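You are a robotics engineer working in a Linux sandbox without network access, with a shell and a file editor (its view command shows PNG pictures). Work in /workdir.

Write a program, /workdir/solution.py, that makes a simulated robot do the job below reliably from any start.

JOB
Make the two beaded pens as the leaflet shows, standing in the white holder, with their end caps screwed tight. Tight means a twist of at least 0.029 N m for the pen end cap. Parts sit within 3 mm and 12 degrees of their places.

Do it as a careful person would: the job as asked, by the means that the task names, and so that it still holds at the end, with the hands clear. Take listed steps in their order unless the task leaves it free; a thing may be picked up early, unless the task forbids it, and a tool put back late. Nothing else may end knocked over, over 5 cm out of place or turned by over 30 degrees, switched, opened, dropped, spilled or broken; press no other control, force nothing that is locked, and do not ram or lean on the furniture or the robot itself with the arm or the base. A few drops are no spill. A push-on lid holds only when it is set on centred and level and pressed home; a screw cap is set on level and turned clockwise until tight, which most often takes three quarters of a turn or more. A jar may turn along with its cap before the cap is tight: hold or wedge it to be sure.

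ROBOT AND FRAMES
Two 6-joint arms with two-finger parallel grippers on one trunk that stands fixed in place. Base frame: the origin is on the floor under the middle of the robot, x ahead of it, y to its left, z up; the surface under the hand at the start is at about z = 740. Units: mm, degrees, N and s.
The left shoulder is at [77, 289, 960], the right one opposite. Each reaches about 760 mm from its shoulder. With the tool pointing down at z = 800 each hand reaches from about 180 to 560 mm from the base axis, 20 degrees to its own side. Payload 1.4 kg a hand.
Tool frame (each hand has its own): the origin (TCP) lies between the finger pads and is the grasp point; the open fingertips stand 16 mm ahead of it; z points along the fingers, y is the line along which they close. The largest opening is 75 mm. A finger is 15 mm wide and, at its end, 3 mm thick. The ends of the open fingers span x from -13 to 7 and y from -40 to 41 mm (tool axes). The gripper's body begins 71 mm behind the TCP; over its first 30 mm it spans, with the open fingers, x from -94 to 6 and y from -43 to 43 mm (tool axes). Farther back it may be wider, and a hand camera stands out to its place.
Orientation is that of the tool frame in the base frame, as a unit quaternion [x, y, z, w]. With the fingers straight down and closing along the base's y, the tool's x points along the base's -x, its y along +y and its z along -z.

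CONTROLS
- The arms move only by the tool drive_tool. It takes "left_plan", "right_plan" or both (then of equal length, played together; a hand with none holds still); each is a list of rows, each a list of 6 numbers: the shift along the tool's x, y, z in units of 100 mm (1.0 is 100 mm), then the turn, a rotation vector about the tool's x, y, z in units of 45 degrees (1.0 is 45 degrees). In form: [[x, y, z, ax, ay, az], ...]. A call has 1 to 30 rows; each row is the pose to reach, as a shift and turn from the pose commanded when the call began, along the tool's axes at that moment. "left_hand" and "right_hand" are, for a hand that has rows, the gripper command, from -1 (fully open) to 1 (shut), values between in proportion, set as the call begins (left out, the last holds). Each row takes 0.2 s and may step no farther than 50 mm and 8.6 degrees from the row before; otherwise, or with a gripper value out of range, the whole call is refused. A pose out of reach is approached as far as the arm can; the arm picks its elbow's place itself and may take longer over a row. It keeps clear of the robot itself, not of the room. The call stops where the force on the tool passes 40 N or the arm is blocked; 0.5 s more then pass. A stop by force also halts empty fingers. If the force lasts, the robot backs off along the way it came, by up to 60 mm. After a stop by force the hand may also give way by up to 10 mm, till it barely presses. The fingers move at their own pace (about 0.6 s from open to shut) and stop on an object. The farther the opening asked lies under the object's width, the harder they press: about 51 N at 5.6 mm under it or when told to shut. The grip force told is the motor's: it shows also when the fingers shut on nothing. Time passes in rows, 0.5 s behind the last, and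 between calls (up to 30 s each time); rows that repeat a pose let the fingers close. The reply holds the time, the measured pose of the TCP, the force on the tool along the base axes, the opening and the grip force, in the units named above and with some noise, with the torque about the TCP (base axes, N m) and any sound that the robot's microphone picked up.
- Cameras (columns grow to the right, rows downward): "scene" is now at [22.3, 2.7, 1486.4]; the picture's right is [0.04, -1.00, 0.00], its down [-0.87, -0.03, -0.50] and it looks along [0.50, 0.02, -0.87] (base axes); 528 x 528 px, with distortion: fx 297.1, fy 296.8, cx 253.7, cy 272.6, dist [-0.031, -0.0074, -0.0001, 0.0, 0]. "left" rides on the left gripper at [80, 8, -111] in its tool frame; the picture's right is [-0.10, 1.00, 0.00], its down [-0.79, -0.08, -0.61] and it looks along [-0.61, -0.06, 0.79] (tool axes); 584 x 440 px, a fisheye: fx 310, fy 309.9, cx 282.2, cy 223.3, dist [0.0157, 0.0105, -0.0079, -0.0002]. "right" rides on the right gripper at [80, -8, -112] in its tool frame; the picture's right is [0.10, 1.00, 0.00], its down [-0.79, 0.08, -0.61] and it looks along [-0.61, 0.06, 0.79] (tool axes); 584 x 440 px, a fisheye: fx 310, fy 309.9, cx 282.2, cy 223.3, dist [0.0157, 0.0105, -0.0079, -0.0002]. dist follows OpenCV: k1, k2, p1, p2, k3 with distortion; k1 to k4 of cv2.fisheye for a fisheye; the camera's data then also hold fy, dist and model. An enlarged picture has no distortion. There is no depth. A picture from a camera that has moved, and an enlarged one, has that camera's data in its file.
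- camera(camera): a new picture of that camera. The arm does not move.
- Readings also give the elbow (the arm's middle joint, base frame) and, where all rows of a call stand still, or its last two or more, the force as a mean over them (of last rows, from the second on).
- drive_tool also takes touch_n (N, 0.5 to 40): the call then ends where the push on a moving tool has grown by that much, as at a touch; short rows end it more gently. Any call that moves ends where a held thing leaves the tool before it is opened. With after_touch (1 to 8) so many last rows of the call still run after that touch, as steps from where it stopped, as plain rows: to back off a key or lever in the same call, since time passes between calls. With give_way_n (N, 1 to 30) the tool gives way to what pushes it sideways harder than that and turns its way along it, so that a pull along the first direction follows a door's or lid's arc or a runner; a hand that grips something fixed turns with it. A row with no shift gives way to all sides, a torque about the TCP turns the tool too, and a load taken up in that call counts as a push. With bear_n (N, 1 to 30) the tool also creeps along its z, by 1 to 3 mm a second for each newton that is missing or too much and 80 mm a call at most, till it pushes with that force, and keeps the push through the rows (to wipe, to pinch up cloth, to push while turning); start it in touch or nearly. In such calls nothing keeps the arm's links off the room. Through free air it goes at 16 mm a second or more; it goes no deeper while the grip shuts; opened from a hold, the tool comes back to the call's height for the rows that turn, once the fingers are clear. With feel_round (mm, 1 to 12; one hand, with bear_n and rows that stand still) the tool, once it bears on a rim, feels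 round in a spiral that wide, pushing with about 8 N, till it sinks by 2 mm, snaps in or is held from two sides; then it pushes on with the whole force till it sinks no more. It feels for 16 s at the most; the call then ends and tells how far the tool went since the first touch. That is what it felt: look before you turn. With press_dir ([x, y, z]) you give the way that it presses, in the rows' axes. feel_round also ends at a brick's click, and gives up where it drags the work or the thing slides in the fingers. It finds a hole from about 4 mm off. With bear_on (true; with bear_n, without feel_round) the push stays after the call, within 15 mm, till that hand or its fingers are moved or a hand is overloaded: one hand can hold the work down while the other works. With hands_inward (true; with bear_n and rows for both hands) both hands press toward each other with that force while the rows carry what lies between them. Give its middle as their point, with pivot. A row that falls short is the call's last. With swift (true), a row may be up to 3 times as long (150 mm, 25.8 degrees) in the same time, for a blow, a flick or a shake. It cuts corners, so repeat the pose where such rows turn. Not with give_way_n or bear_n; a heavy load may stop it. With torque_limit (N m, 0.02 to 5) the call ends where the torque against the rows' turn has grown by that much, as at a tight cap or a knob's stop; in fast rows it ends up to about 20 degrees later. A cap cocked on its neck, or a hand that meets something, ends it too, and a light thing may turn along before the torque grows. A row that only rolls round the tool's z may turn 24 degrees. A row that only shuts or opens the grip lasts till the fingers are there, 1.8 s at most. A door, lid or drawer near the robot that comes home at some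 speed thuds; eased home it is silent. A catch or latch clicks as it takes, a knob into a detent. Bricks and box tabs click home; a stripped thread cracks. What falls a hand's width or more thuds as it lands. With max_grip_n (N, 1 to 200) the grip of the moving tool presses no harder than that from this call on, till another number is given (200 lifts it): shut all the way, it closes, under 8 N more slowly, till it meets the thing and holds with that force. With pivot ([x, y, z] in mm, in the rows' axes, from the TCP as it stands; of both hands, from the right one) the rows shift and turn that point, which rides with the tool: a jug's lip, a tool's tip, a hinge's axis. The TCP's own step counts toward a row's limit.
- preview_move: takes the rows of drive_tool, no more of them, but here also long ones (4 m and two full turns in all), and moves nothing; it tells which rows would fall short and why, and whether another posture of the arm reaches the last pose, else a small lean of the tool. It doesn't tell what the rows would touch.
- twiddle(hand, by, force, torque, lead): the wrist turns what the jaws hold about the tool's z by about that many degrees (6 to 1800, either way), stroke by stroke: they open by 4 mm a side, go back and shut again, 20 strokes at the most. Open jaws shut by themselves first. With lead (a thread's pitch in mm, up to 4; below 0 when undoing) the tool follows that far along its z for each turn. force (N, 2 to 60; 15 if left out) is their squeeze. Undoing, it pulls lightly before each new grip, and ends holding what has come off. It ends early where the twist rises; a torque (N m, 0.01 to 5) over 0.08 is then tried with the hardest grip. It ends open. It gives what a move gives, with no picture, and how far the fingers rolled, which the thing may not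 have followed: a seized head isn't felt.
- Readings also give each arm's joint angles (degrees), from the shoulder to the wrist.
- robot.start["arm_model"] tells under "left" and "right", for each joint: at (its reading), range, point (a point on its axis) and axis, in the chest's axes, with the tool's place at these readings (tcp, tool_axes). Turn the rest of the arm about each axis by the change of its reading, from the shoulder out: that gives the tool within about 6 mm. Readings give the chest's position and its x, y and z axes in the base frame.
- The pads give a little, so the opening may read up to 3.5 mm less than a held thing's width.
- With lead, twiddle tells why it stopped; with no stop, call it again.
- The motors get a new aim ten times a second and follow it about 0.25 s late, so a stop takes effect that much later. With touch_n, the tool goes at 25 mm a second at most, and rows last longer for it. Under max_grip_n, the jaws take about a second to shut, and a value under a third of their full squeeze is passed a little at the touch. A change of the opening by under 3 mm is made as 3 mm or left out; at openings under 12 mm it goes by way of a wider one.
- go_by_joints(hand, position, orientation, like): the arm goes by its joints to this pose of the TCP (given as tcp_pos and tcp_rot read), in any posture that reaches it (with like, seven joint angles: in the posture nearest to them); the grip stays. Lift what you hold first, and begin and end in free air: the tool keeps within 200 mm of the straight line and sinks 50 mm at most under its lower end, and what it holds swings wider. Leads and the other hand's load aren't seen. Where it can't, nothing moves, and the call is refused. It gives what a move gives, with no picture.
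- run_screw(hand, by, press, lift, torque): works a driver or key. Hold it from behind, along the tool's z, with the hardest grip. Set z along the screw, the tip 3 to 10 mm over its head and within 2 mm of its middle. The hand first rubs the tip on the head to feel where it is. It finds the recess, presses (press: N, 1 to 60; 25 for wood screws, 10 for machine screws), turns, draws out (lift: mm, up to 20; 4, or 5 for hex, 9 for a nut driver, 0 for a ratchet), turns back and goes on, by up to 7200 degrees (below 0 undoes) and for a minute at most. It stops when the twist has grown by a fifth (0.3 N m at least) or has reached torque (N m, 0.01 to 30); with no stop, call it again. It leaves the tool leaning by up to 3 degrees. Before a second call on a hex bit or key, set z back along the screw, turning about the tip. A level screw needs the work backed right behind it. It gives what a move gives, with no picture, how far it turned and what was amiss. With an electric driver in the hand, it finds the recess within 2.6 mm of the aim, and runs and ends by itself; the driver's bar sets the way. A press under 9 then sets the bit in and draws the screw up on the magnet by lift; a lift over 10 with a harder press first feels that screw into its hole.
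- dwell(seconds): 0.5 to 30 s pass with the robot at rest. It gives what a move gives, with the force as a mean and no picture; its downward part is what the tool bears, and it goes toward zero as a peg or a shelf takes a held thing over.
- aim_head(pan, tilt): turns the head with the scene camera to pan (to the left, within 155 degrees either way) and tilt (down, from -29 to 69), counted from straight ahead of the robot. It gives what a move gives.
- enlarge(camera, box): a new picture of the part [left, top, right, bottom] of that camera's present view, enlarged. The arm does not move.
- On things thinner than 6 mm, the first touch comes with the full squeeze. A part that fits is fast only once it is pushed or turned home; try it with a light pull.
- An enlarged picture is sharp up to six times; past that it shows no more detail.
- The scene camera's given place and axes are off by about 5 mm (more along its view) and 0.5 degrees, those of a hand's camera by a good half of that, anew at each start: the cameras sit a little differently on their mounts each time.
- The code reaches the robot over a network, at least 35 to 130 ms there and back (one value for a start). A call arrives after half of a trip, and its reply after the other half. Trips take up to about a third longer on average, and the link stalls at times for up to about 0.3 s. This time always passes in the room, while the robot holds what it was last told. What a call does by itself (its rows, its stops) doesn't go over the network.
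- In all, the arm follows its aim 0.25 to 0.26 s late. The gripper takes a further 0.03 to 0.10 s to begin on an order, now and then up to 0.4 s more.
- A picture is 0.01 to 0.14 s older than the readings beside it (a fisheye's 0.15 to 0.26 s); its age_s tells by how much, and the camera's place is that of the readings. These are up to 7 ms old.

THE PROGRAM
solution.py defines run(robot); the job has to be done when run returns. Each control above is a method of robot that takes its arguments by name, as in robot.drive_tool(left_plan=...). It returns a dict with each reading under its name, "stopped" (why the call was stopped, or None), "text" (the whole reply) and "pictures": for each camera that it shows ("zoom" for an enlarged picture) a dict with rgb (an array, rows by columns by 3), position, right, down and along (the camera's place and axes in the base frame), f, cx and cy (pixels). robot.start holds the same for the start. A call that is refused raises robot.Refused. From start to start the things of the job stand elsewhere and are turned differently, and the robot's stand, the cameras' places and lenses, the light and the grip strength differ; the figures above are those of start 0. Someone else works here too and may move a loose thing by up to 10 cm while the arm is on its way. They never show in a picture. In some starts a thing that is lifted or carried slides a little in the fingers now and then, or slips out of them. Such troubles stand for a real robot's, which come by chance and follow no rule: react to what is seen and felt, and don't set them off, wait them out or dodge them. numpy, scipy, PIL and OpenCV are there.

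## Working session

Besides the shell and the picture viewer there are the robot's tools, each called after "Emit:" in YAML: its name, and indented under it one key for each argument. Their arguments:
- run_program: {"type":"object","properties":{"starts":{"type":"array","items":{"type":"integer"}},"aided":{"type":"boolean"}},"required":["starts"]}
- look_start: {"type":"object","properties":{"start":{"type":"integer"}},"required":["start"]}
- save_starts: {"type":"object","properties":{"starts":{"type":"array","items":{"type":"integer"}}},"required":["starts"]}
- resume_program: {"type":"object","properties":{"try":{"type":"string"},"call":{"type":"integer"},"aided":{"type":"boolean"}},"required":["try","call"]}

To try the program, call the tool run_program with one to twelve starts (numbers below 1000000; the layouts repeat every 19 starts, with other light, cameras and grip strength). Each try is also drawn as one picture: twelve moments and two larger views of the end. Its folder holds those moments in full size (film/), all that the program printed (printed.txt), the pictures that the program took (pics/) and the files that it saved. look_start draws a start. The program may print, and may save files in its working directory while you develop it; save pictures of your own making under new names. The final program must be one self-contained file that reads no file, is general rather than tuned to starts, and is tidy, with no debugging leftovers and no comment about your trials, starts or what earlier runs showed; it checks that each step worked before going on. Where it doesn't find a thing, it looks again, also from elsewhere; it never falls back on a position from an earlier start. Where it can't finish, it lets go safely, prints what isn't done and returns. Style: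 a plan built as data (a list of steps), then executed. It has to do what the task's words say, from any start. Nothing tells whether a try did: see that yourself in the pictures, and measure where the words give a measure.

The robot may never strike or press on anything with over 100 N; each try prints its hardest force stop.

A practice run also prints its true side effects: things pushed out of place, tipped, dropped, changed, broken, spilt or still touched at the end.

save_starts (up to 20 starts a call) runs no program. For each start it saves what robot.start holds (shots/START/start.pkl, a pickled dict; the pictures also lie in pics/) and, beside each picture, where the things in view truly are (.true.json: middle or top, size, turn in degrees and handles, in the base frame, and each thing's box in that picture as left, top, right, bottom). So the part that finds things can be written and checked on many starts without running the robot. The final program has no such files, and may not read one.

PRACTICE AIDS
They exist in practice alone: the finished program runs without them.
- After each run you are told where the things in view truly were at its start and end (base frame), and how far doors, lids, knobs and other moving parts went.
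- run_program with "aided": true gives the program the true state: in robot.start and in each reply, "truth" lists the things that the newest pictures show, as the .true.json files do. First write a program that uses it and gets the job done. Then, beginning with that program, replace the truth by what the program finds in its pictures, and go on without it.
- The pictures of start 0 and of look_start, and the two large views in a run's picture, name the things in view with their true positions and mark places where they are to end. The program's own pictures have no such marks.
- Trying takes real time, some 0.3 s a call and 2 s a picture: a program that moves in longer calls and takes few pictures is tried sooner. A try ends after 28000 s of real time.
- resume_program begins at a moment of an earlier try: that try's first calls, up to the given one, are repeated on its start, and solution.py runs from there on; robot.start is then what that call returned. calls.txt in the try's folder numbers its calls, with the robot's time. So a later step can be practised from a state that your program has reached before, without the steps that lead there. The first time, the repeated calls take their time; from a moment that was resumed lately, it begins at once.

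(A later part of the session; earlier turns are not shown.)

```bash
cd /workdir; cat src/p1_geometry.py src/p2_models.py src/p3_vision.py
```

```text
import copy
import functools
import itertools
from dataclasses import dataclass

import cv2
import numpy as np
from scipy.ndimage import gaussian_filter1d
from scipy.spatial import ConvexHull
from scipy.spatial.distance import cdist
from scipy.spatial.transform import Rotation

# ---------------------------------------------------------------- geometry (mm, degrees)

UP = np.array([0.0, 0.0, 1.0])


def turn(x=0.0, y=0.0, z=0.0):
    """The rotation matrix of a rotation vector."""
    return cv2.Rodrigues(np.radians(np.array([x, y, z], float)))[0]


def frame(pos=(0, 0, 0), rot=None):
    pose = np.eye(4)
    pose[:3, 3] = pos
    if rot is not None:
        pose[:3, :3] = rot
    return pose


def inverse(pose):
    return frame(-pose[:3, 3] @ pose[:3, :3], pose[:3, :3].T)


def twist(six):
    """A pose from a shift and a rotation vector."""
    return frame(six[:3], turn(*six[3:]))


def untwist(pose):
    return np.r_[pose[:3, 3], Rotation.from_matrix(pose[:3, :3]).as_rotvec(degrees=True)]


def swivel(point, rotation):
    """The motion that turns by a rotation vector about a point."""
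    rot = turn(*rotation)
    return frame(point - rot @ point, rot)


def carry(pose, points):
    return np.asarray(points, float) @ pose[:3, :3].T + pose[:3, 3]


def unit(v):
    return v / (np.linalg.norm(v, axis=-1, keepdims=True) + 1e-12)


def heading(v):
    return np.degrees(np.arctan2(v[1], v[0]))


def wrap(angle, period=360):
    return (angle + period / 2) % period - period / 2


def aligning(a, b):
    """The smallest rotation that takes direction a to direction b."""
    axis = np.cross(unit(a), unit(b))
    return turn(*unit(axis) * np.degrees(np.arctan2(np.linalg.norm(axis), unit(a) @ unit(b))))


def stance(yaw, tilt):
    """A tool orientation: fingers down, then leaning by tilt toward the heading yaw."""
    return turn(z=yaw) @ turn(y=-tilt) @ np.diag([-1.0, 1.0, -1.0])


class Solid:
    """A convex body, with the paint by which it shows in a picture."""

    def __init__(self, points, paint=None):
        points = np.asarray(points, float)
        hull = ConvexHull(points)
        self.points = points[hull.vertices]
        self.planes = np.unique(hull.equations.round(5), axis=0)
        self.middle = (points.min(0) + points.max(0)) / 2
        self.radius = np.linalg.norm(points - self.middle, axis=1).max()
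        self.paint = paint

    def placed(self, pose):
        """The same body in other axes."""
        other = copy.copy(self)
        other.points, other.middle = carry(pose, self.points), carry(pose, self.middle)
        other.planes = self.planes @ inverse(pose)
        return other

    def distance(self, points):
        """How far the points lie outside it, at least."""
        return (points @ self.planes[:, :3].T + self.planes[:, 3]).max(1)

    def rim(self, eye, step):
        """Points on the outline as seen from the eye, and the outward directions there."""
        ahead = -self.planes[np.argmax(self.planes @ np.r_[eye, 1]), :3]
        side = unit(np.cross(ahead, [0.31, 0.57, 0.76]))
        rays = self.points - eye
        flat = rays @ np.c_[side, np.cross(ahead, side)] / (rays @ ahead)[:, None]
        ring = self.points[cv2.convexHull(np.float32(flat * 1000), returnPoints=False)[:, 0]]
        edges = np.roll(ring, -1, axis=0) - ring
        normals = unit(np.cross(ring - eye, edges))
        normals *= np.sign(((ring - self.points.mean(0)) * normals).sum(1))[:, None]
        ends = np.cumsum(np.linalg.norm(edges, axis=1))
        along = np.arange(step / 2, ends[-1], step)
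        k = np.searchsorted(ends, along)
        return ring[k] + edges[k] - unit(edges[k]) * (ends[k] - along)[:, None], normals[k]

    def covers(self, eye, points, margin=0.0, behind=False):
        """Which points it hides from the eye; with behind, also those in front of it."""
        hit = np.zeros(len(points), bool)
        rays = points - eye
        near = np.linalg.norm(np.cross(unit(rays), self.middle - eye), axis=1) < self.radius + margin
        gap = self.planes @ np.r_[eye, 1] - margin
        rate = rays[near] @ self.planes[:, :3].T
        cut = -gap / np.where(rate == 0, 1e-12, rate)
        enter = np.where(rate < 0, cut, 0).max(1)
        leave = np.where(rate >= 0, cut, 9.0 if behind else 1.0).min(1)
        hit[near] = enter < np.minimum(leave, 9.0 if behind else 1.0)
        return hit


def block(xs, ys, zs, paint=None):
    return Solid(list(itertools.product(xs, ys, zs)), paint)


def lathe(profile, paint=None, sides=24, spin=0.0, at=(0, 0)):
    """A body of revolution about z from (radius, height) pairs."""
    angles = np.radians(spin + np.arange(sides) * 360 / sides)
    return Solid([(at[0] + r * np.cos(a), at[1] + r * np.sin(a), z)
                  for r, z in profile for a in angles], paint)


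# ---------------------------------------------------------------- what the things look like

TABLE = 740.0
PINS = [(x, y) for y in (-30, 30) for x in (-55, 0, 55)]
SEAT = 22.0         # a part's foot over the table, on its pin
HOLDER_TOP = 40.0
HOLES = (40.0, -40.0)
HOLE_FLOOR = 6.0
BARREL_TOP = 80.0   # along a pen, from its tip
ROD_TOP = 152.0
CAP_SEAT = 147.0    # a cap's foot when it rests on the thread


def slab(x, y, height, paint):
    """A block of which only the top face is looked for."""
    return [block((-x, x), (-y, y), (height - 0.05, height), paint), block((-x, x), (-y, y), (0, height - 0.1))]


def round_bead(paint):
    return [lathe([(np.sqrt(7.5 ** 2 - z * z), 7 + z) for z in 7 * np.sin(np.linspace(-1.4, 1.4, 13))], paint)]


def faceted_bead(paint, sides):
    return [lathe([(4.5, 0), (8.2, 4.1), (8.2, 9.9), (4.5, 14)], paint, sides, spin=90 + 180 / sides)]


def five_armed_bead(paint, arm, spin, height):
    """A flat, bevelled bead on a tube; arm holds the corners of one arm, pointing up from the middle."""
    corners = np.array([(x * k, y, z * k) for x, z in arm
                        for y, k in ((-4.8, 0.72), (-1.9, 1), (1.9, 1), (4.8, 0.72))])
    arms = [Solid(corners @ turn(y=spin + 72 * k).T + [0, 0, height], paint) for k in range(5)]
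    return arms + [lathe([(3.45, 0), (3.45, 24)], "metal")]


STAR_ARM = [(0, -1), (3.6, 4.95), (0, 12.2), (-3.6, 4.95)]
PETAL = [(4.85 * np.cos(a), 7.15 + 4.85 * np.sin(a)) for a in np.arange(12) * np.pi / 6] + [(0, -1)]
CAP = [lathe([(5.6, 0), (6, 0.5), (6, 8), (5.2, 10.8), (3.2, 12.8), (0.5, 13.5)], "metal")]


@dataclass
class Part:
    solids: list
    height: float
    width: float        # between the pads
    hold: float         # the height at which it is held
    faces: int = 0      # flat faces round it, which the pads have to meet; one of them looks along its y
    spin: float = 0.0   # its turn on the board

    def across(self, grasp):
        """Its width between the pads of a tool at this pose in its axes."""
        return 22.5 if self.faces == 2 and abs(grasp[0, 1]) > 0.7 else self.width


PARTS = {
    "white round": Part(round_bead("metal"), 14, 15, 7),
    "pink round": Part(round_bead("pink"), 14, 15, 7),
    "purple round": Part(round_bead("purple"), 14, 15, 7),
    "green round": Part(round_bead("green"), 14, 15, 7),
    "beige faceted": Part(faceted_bead("metal", 6), 14, 15.5, 7, 6),
    "orange faceted": Part(faceted_bead("orange", 8), 14, 15.5, 7, 8, 22.5),
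    "blue star": Part(five_armed_bead("blue", STAR_ARM, 0, 11.3), 24, 8, 11, 2),
    "yellow flower": Part(five_armed_bead("yellow", PETAL, -90, 12), 24, 8, 11, 2),
    "left cap": Part(CAP, 13.5, 12, 6.5),
    "right cap": Part(CAP, 13.5, 12, 6.5),
    "spare heart": Part([block((-11, 11), (-4, 4), (0, 24))], 24, 8, 12),
    "spare cube": Part([block((-6, 6), (-6, 6), (0, 12))], 12, 12, 6),
}
BOARDS = {  # what stands on each pin
    "left board": ["green round", "left cap", "yellow flower", "spare cube", "white round", "orange faceted"],
    "right board": ["blue star", "spare heart", "beige faceted", "pink round", "right cap", "purple round"],
}
FURNITURE = [*BOARDS, "rest", "holder"]
BOARD = slab(80, 55, 15, "wood") + [lathe([(4, 15), (4, SEAT)], at=pin, sides=8) for pin in PINS]
REST = slab(75, 40, 6, "wood") + [block((x - 3, x + 3), (-36, 36), (6, 18)) for x in (-55, 0)]
PENS_AT_REST = {name: frame((-73, y, 24), turn(y=90)) for name, y in (("pink pen", -22), ("teal pen", 22))}
HOLDER = slab(75, 35, HOLDER_TOP, "white") + [lathe([(9, HOLDER_TOP + 0.1), (9, HOLDER_TOP + 0.15)], "dark",
                                                    at=(x, 0)) for x in HOLES]


def pen(paint):
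    return [lathe([(0.9, 0), (3.3, 4), (5.9, 12)], "metal"), lathe([(6, 12), (6, 76)], paint),
            lathe([(6, 76), (6, 79.4), (5.4, BARREL_TOP)], "metal"),
            lathe([(1.05, BARREL_TOP), (1.05, ROD_TOP - 7)], "metal", sides=12),
            lathe([(1.05, ROD_TOP - 7.5), (1.05, ROD_TOP - 1.1), (0.3, ROD_TOP)], "metal", sides=12)]


SHAPES = {**dict.fromkeys(BOARDS, BOARD), "rest": REST, "holder": HOLDER,
          **{name: pen(name.split()[0]) for name in PENS_AT_REST},
          **{name: part.solids for name, part in PARTS.items()}}
SEATS = {  # on what each pen and part is at first, and its pose there
    **{name: (board, frame((*pin, SEAT), turn(z=PARTS[name].spin)))
       for board, names in BOARDS.items() for name, pin in zip(names, PINS)},
    **{name: ("rest", pose) for name, pose in PENS_AT_REST.items()},
}

GRASP = np.array([1.5, 0.0, 11.0])  # where a thing sits between the pads, in the tool's axes
FINGER = [(16, -4.8, 5.8, 1.9), (15, -5.6, 6.6, 2.3), (4, -16.2, 7.2, 3.8), (-12.3, -26, 8, 5.9),
          (-40, -54, 8, 17.3), (-57, -92, 8, 25), (-71, -94, 8, 30)]  # z, x from, x to, thickness


@functools.lru_cache(maxsize=64)
def fingers(opening, paint=None):
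    """Both fingers and the gripper's body, in the tool's axes."""
    solids = [block((-94, 8), (-43, 43), (-101, -71))]
    for side in (-1, 1):
        rings = np.array([[(x, side * (opening / 2 + y), z) for x in (x0, x1) for y in (0, thick)]
                          for z, x0, x1, thick in FINGER])
        solids += [Solid(np.vstack(rings[:4]), paint), Solid(np.vstack([rings[3] + 0.5 * UP, rings[4]]), paint),
                   Solid(np.vstack([rings[4] + 0.5 * UP, *rings[5:]]))]
    return solids


# ---------------------------------------------------------------- pictures

HUES = {  # paint: hue, its spread, least saturation
    "wood": (37, 16, 0.12), "pink": (333, 22, 0.18), "teal": (175, 17, 0.35),
    "purple": (277, 24, 0.3), "blue": (216, 18, 0.33), "green": (135, 28, 0.3),
    "yellow": (46, 16, 0.62), "orange": (14, 12, 0.55), "red": (0, 13, 0.55),
}


def sample(image, px):
    """The image's values at pixel places of shape (rows, columns, 2)."""
    return cv2.remap(image, np.float32(px), None, cv2.INTER_LINEAR, borderMode=cv2.BORDER_REPLICATE)


class View:
    """A picture with its lens. Points are given in the camera's axes."""

    def __init__(self, camera, picture):
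        self.camera = camera
        self.rgb = np.float32(picture["rgb"]) / 255
        self.size = np.array(self.rgb.shape[1::-1])
        axes = np.c_[picture["right"], picture["down"], picture["along"]]
        self.read_pose = frame(picture["position"], Rotation.from_matrix(axes).as_matrix())
        self.focal = np.array([picture["f"], picture.get("fy", picture["f"])])
        self.centre = np.array([picture["cx"], picture["cy"]])
        self.lens, self.dist = picture.get("model"), picture.get("dist")
        self.hsv = cv2.cvtColor(cv2.GaussianBlur(self.rgb, (0, 0), 0.7), cv2.COLOR_RGB2HSV)
        self.maps = {}
        slopes = np.gradient(cv2.GaussianBlur(self.rgb, (0, 0), 1), axis=(0, 1))
        self.grain = np.clip(np.median(np.linalg.norm(slopes, axis=(0, 3))), 0.002, 0.007)

    def pixels(self, points):
        r = np.hypot(points[..., 0], points[..., 1]) + 1e-9
        angle, k = np.arctan2(r, points[..., 2]), self.dist
        if self.lens == "fisheye":
            q = np.minimum(angle, 1.3) ** 2
            bent = angle * (1 + q * (k[0] + q * (k[1] + q * (k[2] + q * k[3]))))
        else:
            bent = np.tan(np.minimum(angle, 1.5))
            if self.lens:
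                q = np.minimum(bent, 1.6) ** 2
                bent = bent * (1 + q * (k[0] + q * k[1]))
        return self.centre + self.focal * points[..., :2] * (bent / r)[..., None]

    def shows(self, px, border=4):
        return ((px > border) & (px < self.size - 1 - border)).all(-1)

    def likeness(self, paint):
        """How much each pixel looks like the paint, 0 to 1; all colours for a plain outline."""
        if paint not in self.maps:
            hue, sat, val = np.moveaxis(self.hsv, 2, 0)
            if paint in HUES:
                middle, spread, least = HUES[paint]
                like = (np.clip(2 - 1.5 * np.abs(wrap(hue - middle)) / spread, 0, 1)
                        * np.clip((sat - least) / 0.14 + 0.3, 0, 1) * np.clip(val / 0.08 - 0.7, 0, 1))
                if paint == "wood":
                    like = like * np.clip(1.6 * val - 0.2, 0, 2)
            elif paint == "white":
                like = np.clip(2.2 * self.rgb.min(2) - 0.4, 0, 2)
            elif paint == "dark":
                like = np.clip(1.3 - 2.6 * self.rgb.min(2), -1, 2)
            elif paint == "black":
                like = np.clip(1.5 - 4 * val, 0, 1)
            elif paint == "edge":
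                slopes = np.gradient(cv2.GaussianBlur(np.sqrt(self.rgb), (0, 0), 1), axis=(0, 1))
                like = cv2.GaussianBlur(np.tanh(np.linalg.norm(slopes, axis=(0, 3)) / 0.04), (0, 0), 2.5)
            else:
                like = self.rgb
            self.maps[paint] = np.float32(like)
        return self.maps[paint]

    def contrast(self, paint, px, normals, width):
        """How much outlines at these places look like the paint's edge, up to 1."""
        key = (paint, width)
        if key not in self.maps:
            self.maps[key] = cv2.GaussianBlur(self.likeness(paint), (0, 0), width * 0.6)
        step = sample(self.maps[key], px - width * normals) - sample(self.maps[key], px + width * normals)
        if step.ndim == 3:
            return 0.7 * np.tanh(np.abs(step).sum(2) / 0.35) * self.shows(px, 0)
        return np.tanh(1.5 * step) * self.shows(px, 0)

    def edges(self, paint, px, normals, reach):
        """For each outline point, how far out the picture's edge lies, and how clear it is."""
        offsets = np.arange(-reach - 2, reach + 2.1, 0.5)
        across = px[:, None] + offsets[None, :, None] * normals[:, None]
        sideways = (normals[:, ::-1] * [1, -1])[:, None]

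        def slope(image):
            strip = np.mean([sample(image, across + s * sideways) for s in (-1.5, 0, 1.5)], axis=0)
            return 2 * gaussian_filter1d(strip, 1.8, axis=1, order=1, mode="nearest")

        steep = np.linalg.norm(slope(self.rgb), axis=2)
        merit = np.sqrt(steep)
        if self.likeness(paint).ndim == 2:
            merit = merit * (0.3 + np.clip(-8 * slope(self.likeness(paint)), -0.25, 0.7))
        peak = (steep >= np.roll(steep, 1, 1)) & (steep >= np.roll(steep, -1, 1)) & (np.abs(offsets) <= reach)
        merit = merit * peak * np.exp(-0.5 * (offsets / reach) ** 2)
        row, k = np.arange(len(px)), np.clip(merit.argmax(1), 1, len(offsets) - 2)
        before, top, after = steep[row, k - 1], steep[row, k], steep[row, k + 1]
        shift = np.clip(0.5 * (before - after) / np.minimum(before - 2 * top + after, -1e-9), -1, 1)
        clear = np.minimum((merit[row, k] - 0.04) / 0.1, top / self.grain / 4 - 0.5)
        return offsets[k] + 0.5 * shift, np.clip(clear, 0, 1)


class Outline:
    """The part of a model's outline that a view should show."""

    def __init__(self, view, pose, solids, screens):
        """pose: the model in the camera's axes; screens: what may hide it, in the camera's axes."""
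        self.view = view
        eye = inverse(pose)[:3, 3]
        points, outward, paints = [np.zeros((0, 3))], [np.zeros((0, 3))], []
        for solid in (s for s in solids if s.paint):
            mm_per_px = np.linalg.norm(solid.middle - eye) / view.focal[0]
            rim, out = solid.rim(eye, max(2 * mm_per_px, solid.radius ** 0.7 / 5))
            keep = view.shows(view.pixels(carry(pose, rim)))
            for other in solids:
                if other is not solid:
                    keep &= ~other.covers(eye, rim, -0.1, behind=other.paint == solid.paint)
            points.append(rim[keep])
            outward.append(out[keep])
            paints += [solid.paint] * keep.sum()
        points, outward = np.vstack(points), np.vstack(outward)
        keep = np.ones(len(points), bool)
        for solid in screens:
            keep &= ~solid.covers(np.zeros(3), carry(pose, points), 0.6)
        self.points, self.outward = points[keep], outward[keep]
        paints = np.array(paints)[keep]
        self.groups = [(paint, paints == paint) for paint in np.unique(paints)]

    def trace(self, pose):
        """Its pixels, their outward normals and how they move with the model's pose."""
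        def pixels(points):
            return self.view.pixels(carry(pose, points))

        px = pixels(self.points)
        along = np.cross(self.outward, self.points - inverse(pose)[:3, 3])
        normals = unit(pixels(self.points + 0.05 * unit(along)) - px)[:, ::-1] * [1, -1]
        normals *= np.sign(((pixels(self.points + 0.05 * self.outward) - px) * normals).sum(1))[:, None]
        moves = [(pixels(carry(twist(0.02 * e), self.points)) - px) / 0.02 for e in np.eye(6)]
        return px, normals, np.stack(moves, axis=2)


def search(outline, pose, root, rng, painted):
    """The deviation from the expected pose, within root's spread, that suits the paints or the plain edges best."""
    view, best, spread = outline.view, np.zeros((1, 6)), 1.4
    for count in (2400, 1200, 900, 600, 600, 600, 600):
        px, normals, moves = outline.trace(pose @ twist(root @ best[0]))
        moves = moves @ root
        scatter = spread * np.sqrt((np.einsum("nij,ni->nj", moves, normals) ** 2).sum(1).mean())
        width = next((w for w in (12, 8, 5, 3, 2) if w < scatter / 3.5), 1.4)
        guesses = best[rng.integers(len(best), size=count)] + spread * rng.standard_normal((count, 6))
        guesses[:len(best)] = best
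        score = np.zeros(count)
        for paint, members in outline.groups:
            every = np.flatnonzero(members)[::1 + len(px) // 110]
            places = px[every] + ((guesses - best[0]) @ moves[every].reshape(-1, 6).T).reshape(count, -1, 2)
            score += view.contrast(paint if painted else None, places, normals[every], width).mean(1) * members.mean()
        best = guesses[np.argsort(0.004 * (guesses ** 2).sum(1) - score)[:24]]
        if scatter < 1.5:
            break
        spread *= 0.45
    return root @ best[0]


def register(view, pose, cov, solids, screens, rng, painted=True):
    """Fit a model to a view, from an expected pose in the camera's axes and its covariance.

    Returns the deviation, the information that the view adds, and the share of the outline found.
    """
    delta = np.zeros(6)
    for reach in (None, 4.0, 2.5, 2.0):
        outline = Outline(view, pose @ twist(delta), solids, screens)
        if len(outline.points) < 10:
            return delta, np.zeros((6, 6)), 0.0
        if reach is None:
            delta = search(outline, pose, np.linalg.cholesky(cov), rng, painted)
            continue
        px, normals, moves = outline.trace(pose @ twist(delta))
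        moves = np.einsum("nij,ni->nj", moves, normals)
        gaps, clear = np.zeros((2, len(px)))
        px_per_mm = view.focal[0] / np.linalg.norm(carry(pose, outline.points), axis=1).mean()
        slack = 0.5 + 0.1 * px_per_mm
        for paint, members in outline.groups:
            gaps[members], clear[members] = view.edges(paint, px[members], normals[members], reach * max(1, slack))
        swell = np.array([members * (0.25 + 0.07 * px_per_mm) for _, members in outline.groups]).T
        step, misfit = np.zeros(6), gaps / slack
        for _ in range(6):
            weight = np.diag(clear / (1 + misfit ** 2) / slack ** 2 * 2 / np.sqrt(len(px)))
            bias = np.linalg.solve(np.eye(swell.shape[1]) + swell.T @ weight @ swell, swell.T @ weight)
            weight = weight - weight @ swell @ bias  # each paint's outline may be a little too wide or narrow
            info = moves.T @ weight @ moves
            step = np.linalg.solve(np.eye(6) + cov @ info, cov @ (moves.T @ weight @ gaps) - delta)
            misfit = gaps - moves @ step
            misfit = (misfit - swell @ bias @ misfit) / slack
        delta = untwist(twist(delta) @ twist(step))
    return delta, info, np.mean((np.abs(misfit) < 1.5) * np.minimum(1, 2 * clear))
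```

```bash
cd /workdir; cat src/p5_motion.py src/p6_postures.py src/p7_search.py
```

```text
# ---------------------------------------------------------------- moving the arms

JOINT_RANGE = np.array([(-148, 173), (-88, 118), (30, 175), (-88, 88), (2, 178), (-118, 118)])
EMPTY = 0.6  # an opening under which the fingers hold nothing
TRUNK = block((-200, 170), (-420, 420), (600, 885))
HAND_BALLS = np.array(  # x, y, z, radius in the tool's axes: body, motor, wrist, camera and strut
    [(x, y, -86, 17) for x in (-79, -55, -31, -7) for y in (-30, 0, 30)]
    + [(-44, 0, -122, 36), (-44, 0, -166, 44), (87, 0, -120, 15), (64, 0, -122, 9), (42, 0, -124, 9),
       (18, 0, -126, 9)] + [(x, y, -71, 0) for x in (-94, 8) for y in range(-43, 44, 17)])
FINGER_POINTS = np.array([(x, y, z) for z in np.r_[16:-15:-5, -22:-72:-7]
                          for x0, x1, thick in [[np.interp(-z, -np.array(FINGER)[:, 0], np.array(FINGER)[:, k])
                                                 for k in (1, 2, 3)]]
                          for x in np.linspace(x0, x1, 4) for y in (0, thick)])


class Trouble(Exception):
    """A step did not work out."""


def joint_margin(world, hand, poses):
    """How far the joints stay from their ends at these tool poses."""
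    angles = [joint_angles(hand, pose) for pose in poses]
    if any(some is None for some in angles):
        return -90
    readings = angles - world.state[world.slots[hand + " joints"]]
    return min((readings - JOINT_RANGE[:, 0]).min(), (JOINT_RANGE[:, 1] - readings).min())


def parked(hand):
    yaw = 8 if hand == "left" else -8
    return frame((*SHOULDERS[hand] + turn(z=yaw)[:2, 0] * 300, 1070), stance(yaw, 40))


def shifted(pose, by):
    return frame(pose[:3, 3] + by, pose[:3, :3])


def through(stops, step, turn_step, eased=False):
    """Poses on the straight ways from stop to stop; eased ways start and end slowly."""
    poses = []
    for start, end in zip(stops, stops[1:]):
        rotation, way = untwist(inverse(start) @ end)[3:], end[:3, 3] - start[:3, 3]
        count = int(max(np.linalg.norm(way) / step, np.linalg.norm(rotation) / turn_step) * (1 + 0.6 * eased)) + 1
        shares = np.arange(1, count + 1) / count
        poses += [frame(start[:3, 3] + way * k, start[:3, :3] @ turn(*rotation * k))
                  for k in (np.sin(shares * np.pi / 2) ** 2 if eased else shares)]
    return poses


def arm_balls(world, hand, pose, opening):
    """Balls (x, y, z, radius) that stand for the hand, the wrist and the forearm."""
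    pad = FINGER_POINTS + [0, opening / 2, 0]
    balls = np.r_[HAND_BALLS, np.pad(np.r_[pad, pad * [1, -1, 1]], ((0, 0), (0, 1)))]
    balls[:, :3] = carry(pose, balls[:, :3])
    angles = joint_angles(hand, pose)
    if angles is None:
        return balls
    axes = world.joint_axes(hand, angles)
    return np.r_[balls, np.c_[np.linspace(axes[2][0], axes[3][0], 6), np.full(6, 46)]]


class Room:
    """What one arm has to keep clear of, as things stand now."""

    def __init__(self, world, hand, ignore=(), other=None):
        """other: the other hand's pose and opening, if they are to be different; if ignored, it is parked."""
        self.world, self.hand, mate = world, hand, OTHER[hand]
        pose, opening = other or ((parked(mate), 75) if mate in ignore else (world.pose(mate), world.opening[mate]))
        self.other = arm_balls(world, mate, pose, opening)
        self.other = self.other[self.other[:, 3] > 0]
        self.mate = [solid.placed(pose) for solid in fingers(round(opening))]
        self.load, self.bodies = np.zeros((0, 3)), [TRUNK]
        for name, thing in world.things.items():
            if name in ignore or not thing.solids:
                continue
            if hand in world.lineage(name):
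                place = inverse(world.pose(hand)) @ world.pose(name)
                self.load = np.vstack([self.load] + [carry(place, s.points[::1 + len(s.points) // 12])
                                                     for s in thing.solids])
            else:
                self.bodies += [solid.placed(place) for place in [world.pose(name)] for solid in thing.solids]

    def clearance(self, poses, opening, enough=30.0):
        """The least gap at these tool poses. Bulky parts count as nearer than they are."""
        balls = np.vstack([np.r_[arm_balls(self.world, self.hand, pose, opening),
                                 np.pad(carry(pose, self.load), ((0, 0), (0, 1)))] for pose in poses])
        centres, radii = balls[:, :3], balls[:, 3] + 5 * (balls[:, 3] > 0)
        gap = min(enough, (centres[:, 2] - radii).min() - TABLE,
                  (cdist(centres, self.other[:, :3]) - radii[:, None] - 1.2 * self.other[:, 3]).min())
        for solid in self.bodies + self.mate:
            near = np.linalg.norm(centres - solid.middle, axis=1) - radii < solid.radius + gap
            if near.any():
                gap = min(gap, (solid.distance(centres[near]) - radii[near]).min())
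        return gap


class Rig:
    """The robot's controls, in terms of true poses."""

    def __init__(self, robot):
        self.robot, self.world, self.reply = robot, World(robot.start), robot.start
        self.lenses = {camera: View(camera, picture) for camera, picture in robot.start["pictures"].items()}
        self.aim = dict(self.world.read_pose)  # the poses last commanded, as the arms would read them

    def play(self, hand, poses, **options):
        """Drive through poses, given as the arm reads them. Tells if it got through without a stop."""
        world = self.world
        for first in range(0, len(poses), 24):
            back, batch = inverse(self.aim[hand]), poses[first:first + 24]
            rows = [untwist(back @ pose) / np.repeat([100, 45], 3) for pose in batch]
            self.reply = self.robot.drive_tool(**{hand + "_plan": np.array(rows).tolist()}, **options)
            world.take_readings(self.reply)
            lag = np.linalg.norm(batch[-1][:3, 3] - world.read_pose[hand][:3, 3])
            if self.reply["stopped"] or "out of reach" in self.reply["text"] and lag > 10:
                self.aim[hand] = world.read_pose[hand]
                return False
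            self.aim[hand] = batch[-1]
        return True

    def drive(self, hand, poses, **options):
        """Play poses that have to be reached, with what the hand holds."""
        through_it = self.play(hand, poses, **options)
        for name in self.world.borne(hand):
            if self.world.opening[hand] < EMPTY:
                raise Trouble("the %s slipped out" % name)
        if not through_it:
            raise Trouble("the %s arm was stopped" % hand)
        if np.linalg.norm(self.aim[hand][:3, 3] - self.world.read_pose[hand][:3, 3]) > 18:
            raise Trouble("the %s arm is held up" % hand)

    def move(self, hand, *targets, step=45, turn_step=7):
        """Go straight from target to target and come to rest."""
        stops = [self.aim[hand]] + [self.world.reading_for(hand, target) for target in targets]
        self.drive(hand, through(stops, step, turn_step, eased=True) + stops[-1:])

    def nudge(self, hand, by, step=3):
        """Shift the command slowly."""
        end = shifted(self.aim[hand], by)
        self.drive(hand, through([self.aim[hand], end], step, 7) + [end])

    def creep(self, hand, point, goal, axes, within, step=12, tries=5):
        """Bring a point that rides with the hand to the goal, within bounds along the axes. Tells if it got there.

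        The joints stick and every move scatters, so only what is clearly off is corrected.
        """
        local = carry(inverse(self.world.pose(hand)), point)
        for count in range(tries + 1):
            miss = (goal - self.world.point(hand, local)) @ axes
            if count == tries or (np.abs(miss) < within).all():
                return (np.abs(miss) < within).all()
            self.nudge(hand, axes @ np.clip(miss * (2 * np.abs(miss) > within), -step, step))

    def grip(self, hand, opening, force=200):
        """Set the fingers; tells the opening at which they came to rest."""
        self.play(hand, [self.aim[hand]] * (3 if opening == 0 else 1), max_grip_n=force,
                  **{hand + "_hand": 1 - 2 * opening / 75})
        return self.world.opening[hand]

    def travel(self, hand, target, ignore=()):
        """Go to the target by the shortest of some ways that keeps clear of everything."""
        start, room, opening = self.world.pose(hand), Room(self.world, hand, ignore), self.world.opening[hand]
        wanted = min(20, 0.8 * room.clearance([start, target], opening))
        margin = min(2, joint_margin(self.world, hand, [start, target]) - 0.5)

        def aloft(pose, height, back):
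            inward = unit(np.r_[SHOULDERS[hand] - pose[:2, 3], 0])
            return shifted(pose, max(0, height - pose[2, 3]) * UP + back * inward)

        def length(stops):
            return sum(np.linalg.norm(b[:3, 3] - a[:3, 3]) + 10 for a, b in zip(stops, stops[1:]))

        ways = [[start, target]] + [[start, aloft(start, height, leave), aloft(target, height, come), target]
                                    for height in (810, 850, 890, 930, 970, 1020)
                                    for leave in (0, 60, 130) for come in (0, 60, 130)]
        best = (-np.inf, None)
        for stops in sorted(ways, key=length):
            poses = through(stops, 14, 5)
            if joint_margin(self.world, hand, poses) > margin:
                gap = room.clearance(poses, opening)
                near_ends = [pose for pose in poses if min(np.linalg.norm(pose[:3, 3] - end[:3, 3])
                                                           for end in (start, target)) > 50]
                gap = min(gap - wanted, room.clearance(near_ends, opening) - 18 if near_ends else 0)
                best = max(best, (gap, stops), key=lambda way: way[0])
                if gap >= 0:
                    break
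        if best[0] < -max(wanted, 8):
            raise Trouble("no free way for the %s arm" % hand)
        self.move(hand, *best[1][1:])
        lag = untwist(inverse(self.aim[hand]) @ self.world.read_pose[hand])
        self.aim[hand] = self.aim[hand] @ twist(lag * (0.3 if np.linalg.norm(lag) < 8 else 1))  # allow for sag

    def picture(self, camera, points=None, margin=10.0):
        """A new picture; with points, one enlarged to show them with a margin in mm."""
        world = self.world
        if points is None:
            view = View(camera, self.robot.camera(camera=camera)["pictures"][camera])
        else:
            whole = self.lenses[camera]
            local = carry(inverse(world.pose(camera + " camera")), points)
            px = whole.pixels(local)
            half = np.ptp(px, axis=0).max() / 2 + margin * whole.focal[0] / np.linalg.norm(local, axis=1).min()
            half = np.clip(half, 45, 200)
            middle = np.clip((px.min(0) + px.max(0)) / 2, half, whole.size - half)
            box = [int(edge) for edge in np.r_[middle - half, middle + half]]
            view = View(camera, self.robot.enlarge(camera=camera, box=box)["pictures"]["zoom"])
        if camera in SHOULDERS:
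            world.take_pose(camera, view.read_pose @ inverse(world.things[camera + " camera"].seat))
        else:
            world.things["scene camera"].seat = view.read_pose
        return view


# ---------------------------------------------------------------- choosing postures

BARREL_HOLD = 56.0  # where the barrel is held against turning, from the pen's tip
CAP_HOLD = 154.5    # where the cap is taken on its thread
STROKE_OPENING = 24.0
ACROSS = {"left": -12, "right": 12}  # a turn of the hand that shows its load to the other one


def tool_at(point, rot):
    return frame(point - rot @ GRASP, rot)


def backed(pose, by):
    """The tool pose drawn back along its fingers."""
    return pose @ frame((0, 0, -by))


def bearing(hand, point):
    return heading(point[:2] - SHOULDERS[hand])


def nearer_hand(point):
    return min(SHOULDERS, key=lambda hand: np.linalg.norm(point[:2] - SHOULDERS[hand]))


def strain(world, hand, *poses):
    """A cost for coming near the joints' limits."""
    margin = joint_margin(world, hand, poses)
    return np.inf if margin < 0 else max(0, 18 - margin) ** 2 / 8


def crowding(gap, wanted):
    """A cost for coming nearer to something than wanted."""
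    return 100 * max(0, 1 - gap / wanted) ** 2 + 1000 * (gap < 0)


def cheapest(options, further_cost, what=None):
    """From (cost, option) pairs, the one that costs least with its further cost; what, if named, must be had."""
    best = (900, None)
    for cost, option in sorted(options, key=lambda pair: pair[0]):
        if cost >= best[0]:
            break
        best = min(best, (cost + further_cost(option), option), key=lambda pair: pair[0])
    if what and best[1] is None:
        raise Trouble("no posture for " + what)
    return best


def vantage(world, hand, points, distance, slope, way=None, worker=None, subject=()):
    """A tool pose from which the hand's camera sees the points well.

    It looks down by about slope; way holds the headings it should rather look along; worker is the
    other hand's pose and opening at that time; subject names things that don't count as in the way.
    """
    middle, room = np.mean(points, axis=0), Room(world, hand, other=worker)
    mount = world.things[hand + " camera"].seat[:3, 3]
    screens = Room(world, hand, ignore=[n for n in world.things if n in subject or OTHER[hand] in world.lineage(n)])
    options = []
    for aside, tilt, scale, above in itertools.product(range(-90, 91, 10), range(0, 81, 10), (1, 1.2, 1.5, 1.9),
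                                                       (17, 27)):
        yaw = bearing(hand, middle) + aside
        rot = stance(yaw, tilt)
        eye = middle - distance * scale * rot @ turn(y=-above) @ UP
        pose = frame(eye - rot @ mount, rot)
        off = np.abs(wrap(yaw - np.array(way))).min() if way else aside / 3
        cost = (off / 9) ** 2 + ((90 - tilt - above - slope) / 9) ** 2 + 25 * (scale - 1) + (above > 20)
        if cost < 80:
            options.append((cost + strain(world, hand, pose), pose))

    def further_cost(pose):
        eye = carry(pose, mount)
        hidden = np.any([solid.covers(eye, np.array(points), 6) for solid in screens.bodies], axis=0).mean()
        sight = np.linspace(eye, middle, 20)
        return (crowding(room.clearance([pose], 75), 25) + 150 * hidden
                + crowding((cdist(sight, room.other[:, :3]) - room.other[:, 3]).min(), 20))

    return cheapest(options, further_cost, "a look")[1]


def pen_grasp(world, name, hole):
    """How to take a lying pen by its rod: the hand, the place, the tool's orientation, and that over the hole."""
    pose, options = world.pose(name), []
    axis = pose[:3, 2]
    slope = aligning(axis * [1, 1, 0], axis)
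    rooms = {hand: Room(world, hand, ignore=[name, OTHER[hand]]) for hand in SHOULDERS}
    for hand, hold, back in itertools.product(SHOULDERS, (120, 102, 91, 136), (0, 10, 20, 30)):
        def fitness(tools):
            cost = strain(world, hand, *tools)
            return cost if cost > 60 else cost + crowding(rooms[hand].clearance(tools, 22) + 2, 10)

        def taking(rot):
            tool = tool_at(carry(pose, hold * UP), rot)
            return fitness([tool, backed(tool, 40)])

        def putting(rot):
            return fitness([tool_at(hole + (hold + height) * UP, rot) for height in (20, -25)])

        cost, take = cheapest([((lean / 12) ** 2, turn(*axis * lean) @ slope @ stance(heading(axis), -back))
                               for lean in range(-42, 43, 7)], taking)
        more, put = cheapest([((aside / 12) ** 2, stance(bearing(hand, hole) + aside, 90 - back))
                              for aside in range(-30, 31, 10)], putting)
        options.append((cost + more + ((back - 20) / 5) ** 2 + (hold - 116) ** 2 / 50, (hand, hold, take, put)))
    return cheapest(options, lambda option: 0, "the " + name)[1]


def part_grasp(world, name, top):
    """How to take a part: the hand, the tool's pose in the part's axes, and its orientation over the rod's top."""
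    part, pose = PARTS[name], world.pose(name)
    point, loose = carry(pose, part.hold * UP), world.things[name].parent not in BOARDS
    lying = pose[2, 2] < 0.9
    yaws = np.arange(0, 360, 90 if lying and part.faces == 2 else 360 / part.faces if part.faces and not lying else 10)
    rooms = {hand: Room(world, hand, ignore=[name, OTHER[hand]]) for hand in SHOULDERS}
    screens = Room(world, "left", ignore=[name] + [n for n in world.things if world.point(n)[2] > point[2] + 10]).bodies

    def blind(hand, tool, bodies, points):
        eye = carry(tool, world.things[hand + " camera"].seat[:3, 3])
        return np.any([solid.covers(eye, points, 3) for solid in bodies], axis=0).mean()

    def taking(hand, tilt):
        def further_cost(grasp):
            tool = pose @ grasp
            gap = rooms[hand].clearance([tool, backed(tool, 30)], part.across(grasp) + 12)
            return (crowding(gap + 2 * loose, 4 + 2 * loose)
                    + 20 * blind(hand, tool, screens, point + np.outer((-5, 5), UP)))

        options = []
        for yaw in yaws:
            grasp = backed(tool_at(part.hold * UP, stance(yaw, tilt)), 1.5 * loose)
            tool = pose @ grasp
            options.append(((wrap(heading(tool[:, 1]) - 90 - bearing(hand, point)) / 30) ** 2
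                            + strain(world, hand, tool, shifted(tool, 25 * UP)), grasp))
        return cheapest(options, further_cost)

    def putting(hand, tilt):
        def further_cost(tool):
            others = [solid for solid in rooms[hand].bodies if np.linalg.norm((solid.middle - top)[:2]) > 20]
            return (crowding(rooms[hand].clearance([shifted(tool, 10 * UP), backed(tool, 50)], part.width + 12), 9)
                    + 30 * blind(hand, tool, others, top + np.outer((-30, -15, 0, 15), UP)))

        tools = {aside: tool_at(top + part.hold * UP, stance(bearing(hand, top) + aside, tilt))
                 for aside in range(-40, 41, 10)}
        return cheapest([(((aside - ACROSS[hand]) / 20) ** 2
                          + strain(world, hand, shifted(tool, 20 * UP), shifted(tool, -20 * UP)), tool)
                         for aside, tool in tools.items()], further_cost)

    hand, tilt = cheapest([(((tilt - 33) / 7) ** 2 + 40 * (hand != nearer_hand(point)), (hand, tilt))
                           for hand in SHOULDERS for tilt in [*range(24, 58, 3), 63, 70, 77, 84]],
                          lambda option: taking(*option)[0] + putting(*option)[0], "the " + name)[1]
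    return hand, taking(hand, tilt)[1], putting(hand, tilt)[1][:3, :3]


def screwing_postures(world, name, cap_name):
    """Which hand holds the pen's barrel and how; the other's tilt, and its first and last heading in a stroke."""
    barrel, cap = world.point(name, BARREL_HOLD * UP), world.point(name, CAP_HOLD * UP)
    stack = [other for other in world.things if name in world.lineage(other)]
    asides, options = np.arange(-80, 81, 10), []
    for holder in SHOULDERS:
        room = Room(world, holder, ignore={OTHER[holder], *stack} - {cap_name})
        for aside, tilt in itertools.product(asides, (66, 68, 70, 72)):
            tool = tool_at(barrel, stance(bearing(holder, barrel) + aside, tilt))
            cost = (aside / 40) ** 2 + strain(world, holder, tool)
            if cost < 60:
                options.append((cost + crowding(room.clearance([tool, backed(tool, 40)], 26), 7), (holder, tool)))

    def strokes(option):
        turner = OTHER[option[0]]
        room = Room(world, turner, ignore=stack, other=(option[1], 12))
        yaws, choices = bearing(turner, cap) + asides, []
        for tilt in range(26, 67, 8):
            tools = [tool_at(cap, stance(yaw, tilt)) for yaw in yaws]
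            costs = [strain(world, turner, tool) for tool in tools]
            costs = [cost if cost > 60 else cost + 2 * crowding(room.clearance([tool], STROKE_OPENING), 14)
                     for cost, tool in zip(costs, tools)]
            choices += [(max(costs[k:k + n + 1]) + (8 - n) ** 2 + ((tilt - 34) / 10) ** 2
                         + (asides[k] + 5 * n) ** 2 / 900, (tilt, yaws[k + n], yaws[k]))
                        for n in range(3, 9) for k in range(len(yaws) - n)]
        return min(choices)

    holder, tool = cheapest(options, lambda option: strokes(option)[0], "screwing the cap of the " + name)[1]
    return holder, tool[:3, :3], *strokes((holder, tool))[1]


# ---------------------------------------------------------------- searching the table

WORK_AREA = ((180, 780), (-480, 540))
CELL = 3.0
CELLS = np.stack(np.meshgrid(*(np.arange(*ends, CELL) for ends in WORK_AREA), indexing="ij"), axis=2)
AXES = unit(np.random.default_rng(0).standard_normal((6000, 3)))


def from_above(view, camera_pose, image, height):
    """An image of the view as it lies on a level plane, in cells over the work area."""
    px = view.pixels(carry(inverse(camera_pose), np.pad(CELLS, ((0, 0), (0, 0), (0, 1)), constant_values=height)))
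    return sample(image, px) * view.shows(px, 0)


def marks(world, name):
    """Points in a piece of furniture's axes, each with a paint and how much it speaks for or against it."""
    top, *others = world.bodies([other for other in world.things if name in world.lineage(other)], name)
    x, y, z = top.points.max(0)
    rim = [(a, b) for a in np.linspace(-1, 1, 5) for b in np.linspace(-1, 1, 5) if max(abs(a), abs(b)) == 1]
    points = [((a * (x + 7 * side), b * (y + 7 * side), z), top.paint, -side / len(rim))
              for a, b in rim for side in (-1, 1)]
    spots = {(*solid.middle.round(), solid.paint) for solid in others if solid.paint not in (None, "metal")}
    for *middle, paint in spots:
        share = 1 / sum(other[3] == paint for other in spots) / len({other[3] for other in spots})
        points += [(middle, paint, share)] + [(middle + turn(z=yaw)[0] * 20, paint, -share / 8)
                                              for yaw in range(0, 360, 45)]
    return points


def sweep(view, camera_pose, points, count=3, apart=60, near=None):
    """The poses on the table at which such marks suit the view best; near keeps them within a move of a point."""
    @functools.cache
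    def plane(paint, height):
        return from_above(view, camera_pose, np.minimum(view.likeness(paint), 1.3), TABLE + height)

    yaws = np.arange(0, 360, 4)
    scores = np.array([sum(weight * np.roll(plane(paint, round(point[2])),
                                            -np.rint(rot[:2] @ point / CELL).astype(int), (0, 1))
                           for point, paint, weight in points) for rot in (turn(z=yaw) for yaw in yaws)])
    best, poses = scores.max(0), []
    if near is not None:
        best[np.linalg.norm(CELLS - near[:2], axis=2) > 140] = -np.inf
    for _ in range(count):
        i, j = np.unravel_index(best.argmax(), best.shape)
        poses.append(frame((*CELLS[i, j], TABLE), turn(z=yaws[scores[:, i, j].argmax()])))
        best[np.linalg.norm(CELLS - CELLS[i, j], axis=2) < apart] = -np.inf
    return poses


def loose_marks(name):
    """Marks for a pen's barrel along x, or for a part, that lies on the table."""
    def ring(radius, paint, weight):
        return [(turn(z=yaw) @ (radius, 0, 7), paint, weight / 12) for yaw in range(0, 360, 30)]

    if name in PENS_AT_REST:
        return [(np.array([x, y, 7]), name.split()[0], 2 if y == 0 else -1) for x in range(-28, 29, 7) for y in (-15, 0, 15)]
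    paint = PARTS[name].solids[0].paint
    return ring(5.5, "edge", 1) + ring(15, "edge", -0.6) if paint == "metal" else ring(3, paint, 1) + ring(18, paint, -1)


def loose_places(world, view, name):
    """Where a view suggests a loose pen or part, best first, leaving out what is known to be something else."""
    camera_pose = world.pose(view.camera + " camera")
    bodies = world.bodies([other for other in [*world.things, *SHOULDERS] if other != name], None)
    supports = [world.bodies([other], None)[1] for other in FURNITURE]
    for pose in sweep(view, camera_pose, loose_marks(name), 40, 12):
        ray = np.linspace(camera_pose[:3, 3], pose[:3, 3] + 7 * UP, 900)
        touches = np.min([solid.distance(ray) for solid in supports], axis=0) < 7
        place = ray[touches.argmax() if touches.any() else -1]
        if not any(solid.covers(ray[0], place[None], 2 * (solid.radius < 20), behind=solid.radius < 20)[0] for solid in bodies):
            yield frame(place, pose[:3, :3])


def bulk(name):
    """The middle of a part, or of a pen's barrel, in its own axes."""
    return (PARTS[name].height / 2 if name in PARTS else 44) * UP


def first_guesses(name, place, step):
    """How a pen or a part may rest at a place, about step degrees apart: a score, its bulk's pose and a covariance."""
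    if name in PENS_AT_REST:
        turns, depth, lean = [place[:3, :3] @ turn(z=yaw) @ turn(y=90) for yaw in (0, 180)], 8, 6
    else:
        turns, depth, lean = [turn(z=yaw) @ turn(x=tilt) for tilt in ((0, 52, 90) if PARTS[name].faces > 2 else (0, 90))
                              for yaw in range(0, 360, step) if tilt or PARTS[name].faces or not yaw], 3.5, 2
    cov = np.diag(np.square((3.5, 3.5, depth, lean, lean, 12)))
    return [(0, frame(place[:3, 3], rot), axes.T @ cov @ axes)
            for rot in turns[:1 if name.endswith("round") else None] for axes in [np.kron(np.eye(2), rot)]]


def refined(world, view, name, guesses):
    """Fit such guesses about a loose thing to a view, and add to their scores; best first."""
    camera, fits = view.camera + " camera", []
    back, solids = inverse(world.pose(camera)), [solid.placed(frame(-bulk(name))) for solid in world.solids(name)]
    screens = world.bodies([other for other in [*world.things, *SHOULDERS] if other != name], camera)
    for score, pose, cov in guesses:
        delta, info, found = register(view, back @ pose, cov, solids, screens, world.rng)
        pose = pose @ twist(delta)
        cov = np.linalg.inv(np.linalg.inv(cov) + info) + np.diag(np.square((2.5, 2.5, 2.5, 1.5, 1.5, 1.5)))
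        fits.append((score, found, len(Outline(view, back @ pose, solids, screens).points), pose, cov))
    longest = max(fit[2] for fit in fits) + 1
    return sorted([(score + (found - 0.5) * length / longest, *rest) for score, found, length, *rest in fits],
                  key=lambda guess: -guess[0])


def bore_evidence(world, view, middle):
    """For each of the AXES through a round bead, how much darker its mouth looks than the bead round about."""
    camera_pose = world.pose(view.camera + " camera")
    sight = camera_pose[:3, 3] - middle
    facing = AXES @ unit(sight)
    ends = AXES * np.sign(facing)[:, None]
    side = unit(np.cross(ends, sight))
    shade = cv2.GaussianBlur(np.log(view.hsv[..., 2] + 0.04), (0, 0), 0.6 * view.focal[0] / np.linalg.norm(sight))
    around = [6.6 * ends + 3.5 * (np.cos(a) * side + np.sin(a) * np.cross(ends, side)) for a in np.arange(8) * np.pi / 4]
    mouth, *ring = sample(shade, view.pixels(carry(inverse(camera_pose), middle + np.array([6.2 * ends, *around]))))
    return np.maximum(np.sort(ring, axis=0)[1] - mouth - 0.1, -0.3) * np.clip(3 * np.abs(facing) - 0.6, 0, 1)


def bore_axis(evidence):
    """The axis that the evidence points to; a bead that stands nearly upright stands on its end."""
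    likely = AXES[evidence >= evidence.max() - 0.25 * abs(evidence.max())]
    axis = unit((likely * np.sign(likely @ AXES[evidence.argmax()])[:, None]).mean(0))
    return UP if abs(axis[2]) > 0.96 else axis * np.copysign(1, axis[2])


def backdrop(world):
    """A wall just behind the work, which stands for the leaflets and whatever else is there."""
    along = world.point("left board") - world.point("right board")
    pose = frame(TABLE * UP, turn(z=heading(along) - 90))
    far = max(carry(inverse(pose) @ world.pose(name), world.solids(name)[0].points)[:, 0].max() for name in FURNITURE)
    return pose, [block((far + 45, far + 300), (-1200, 1200), (0, 265))]
```

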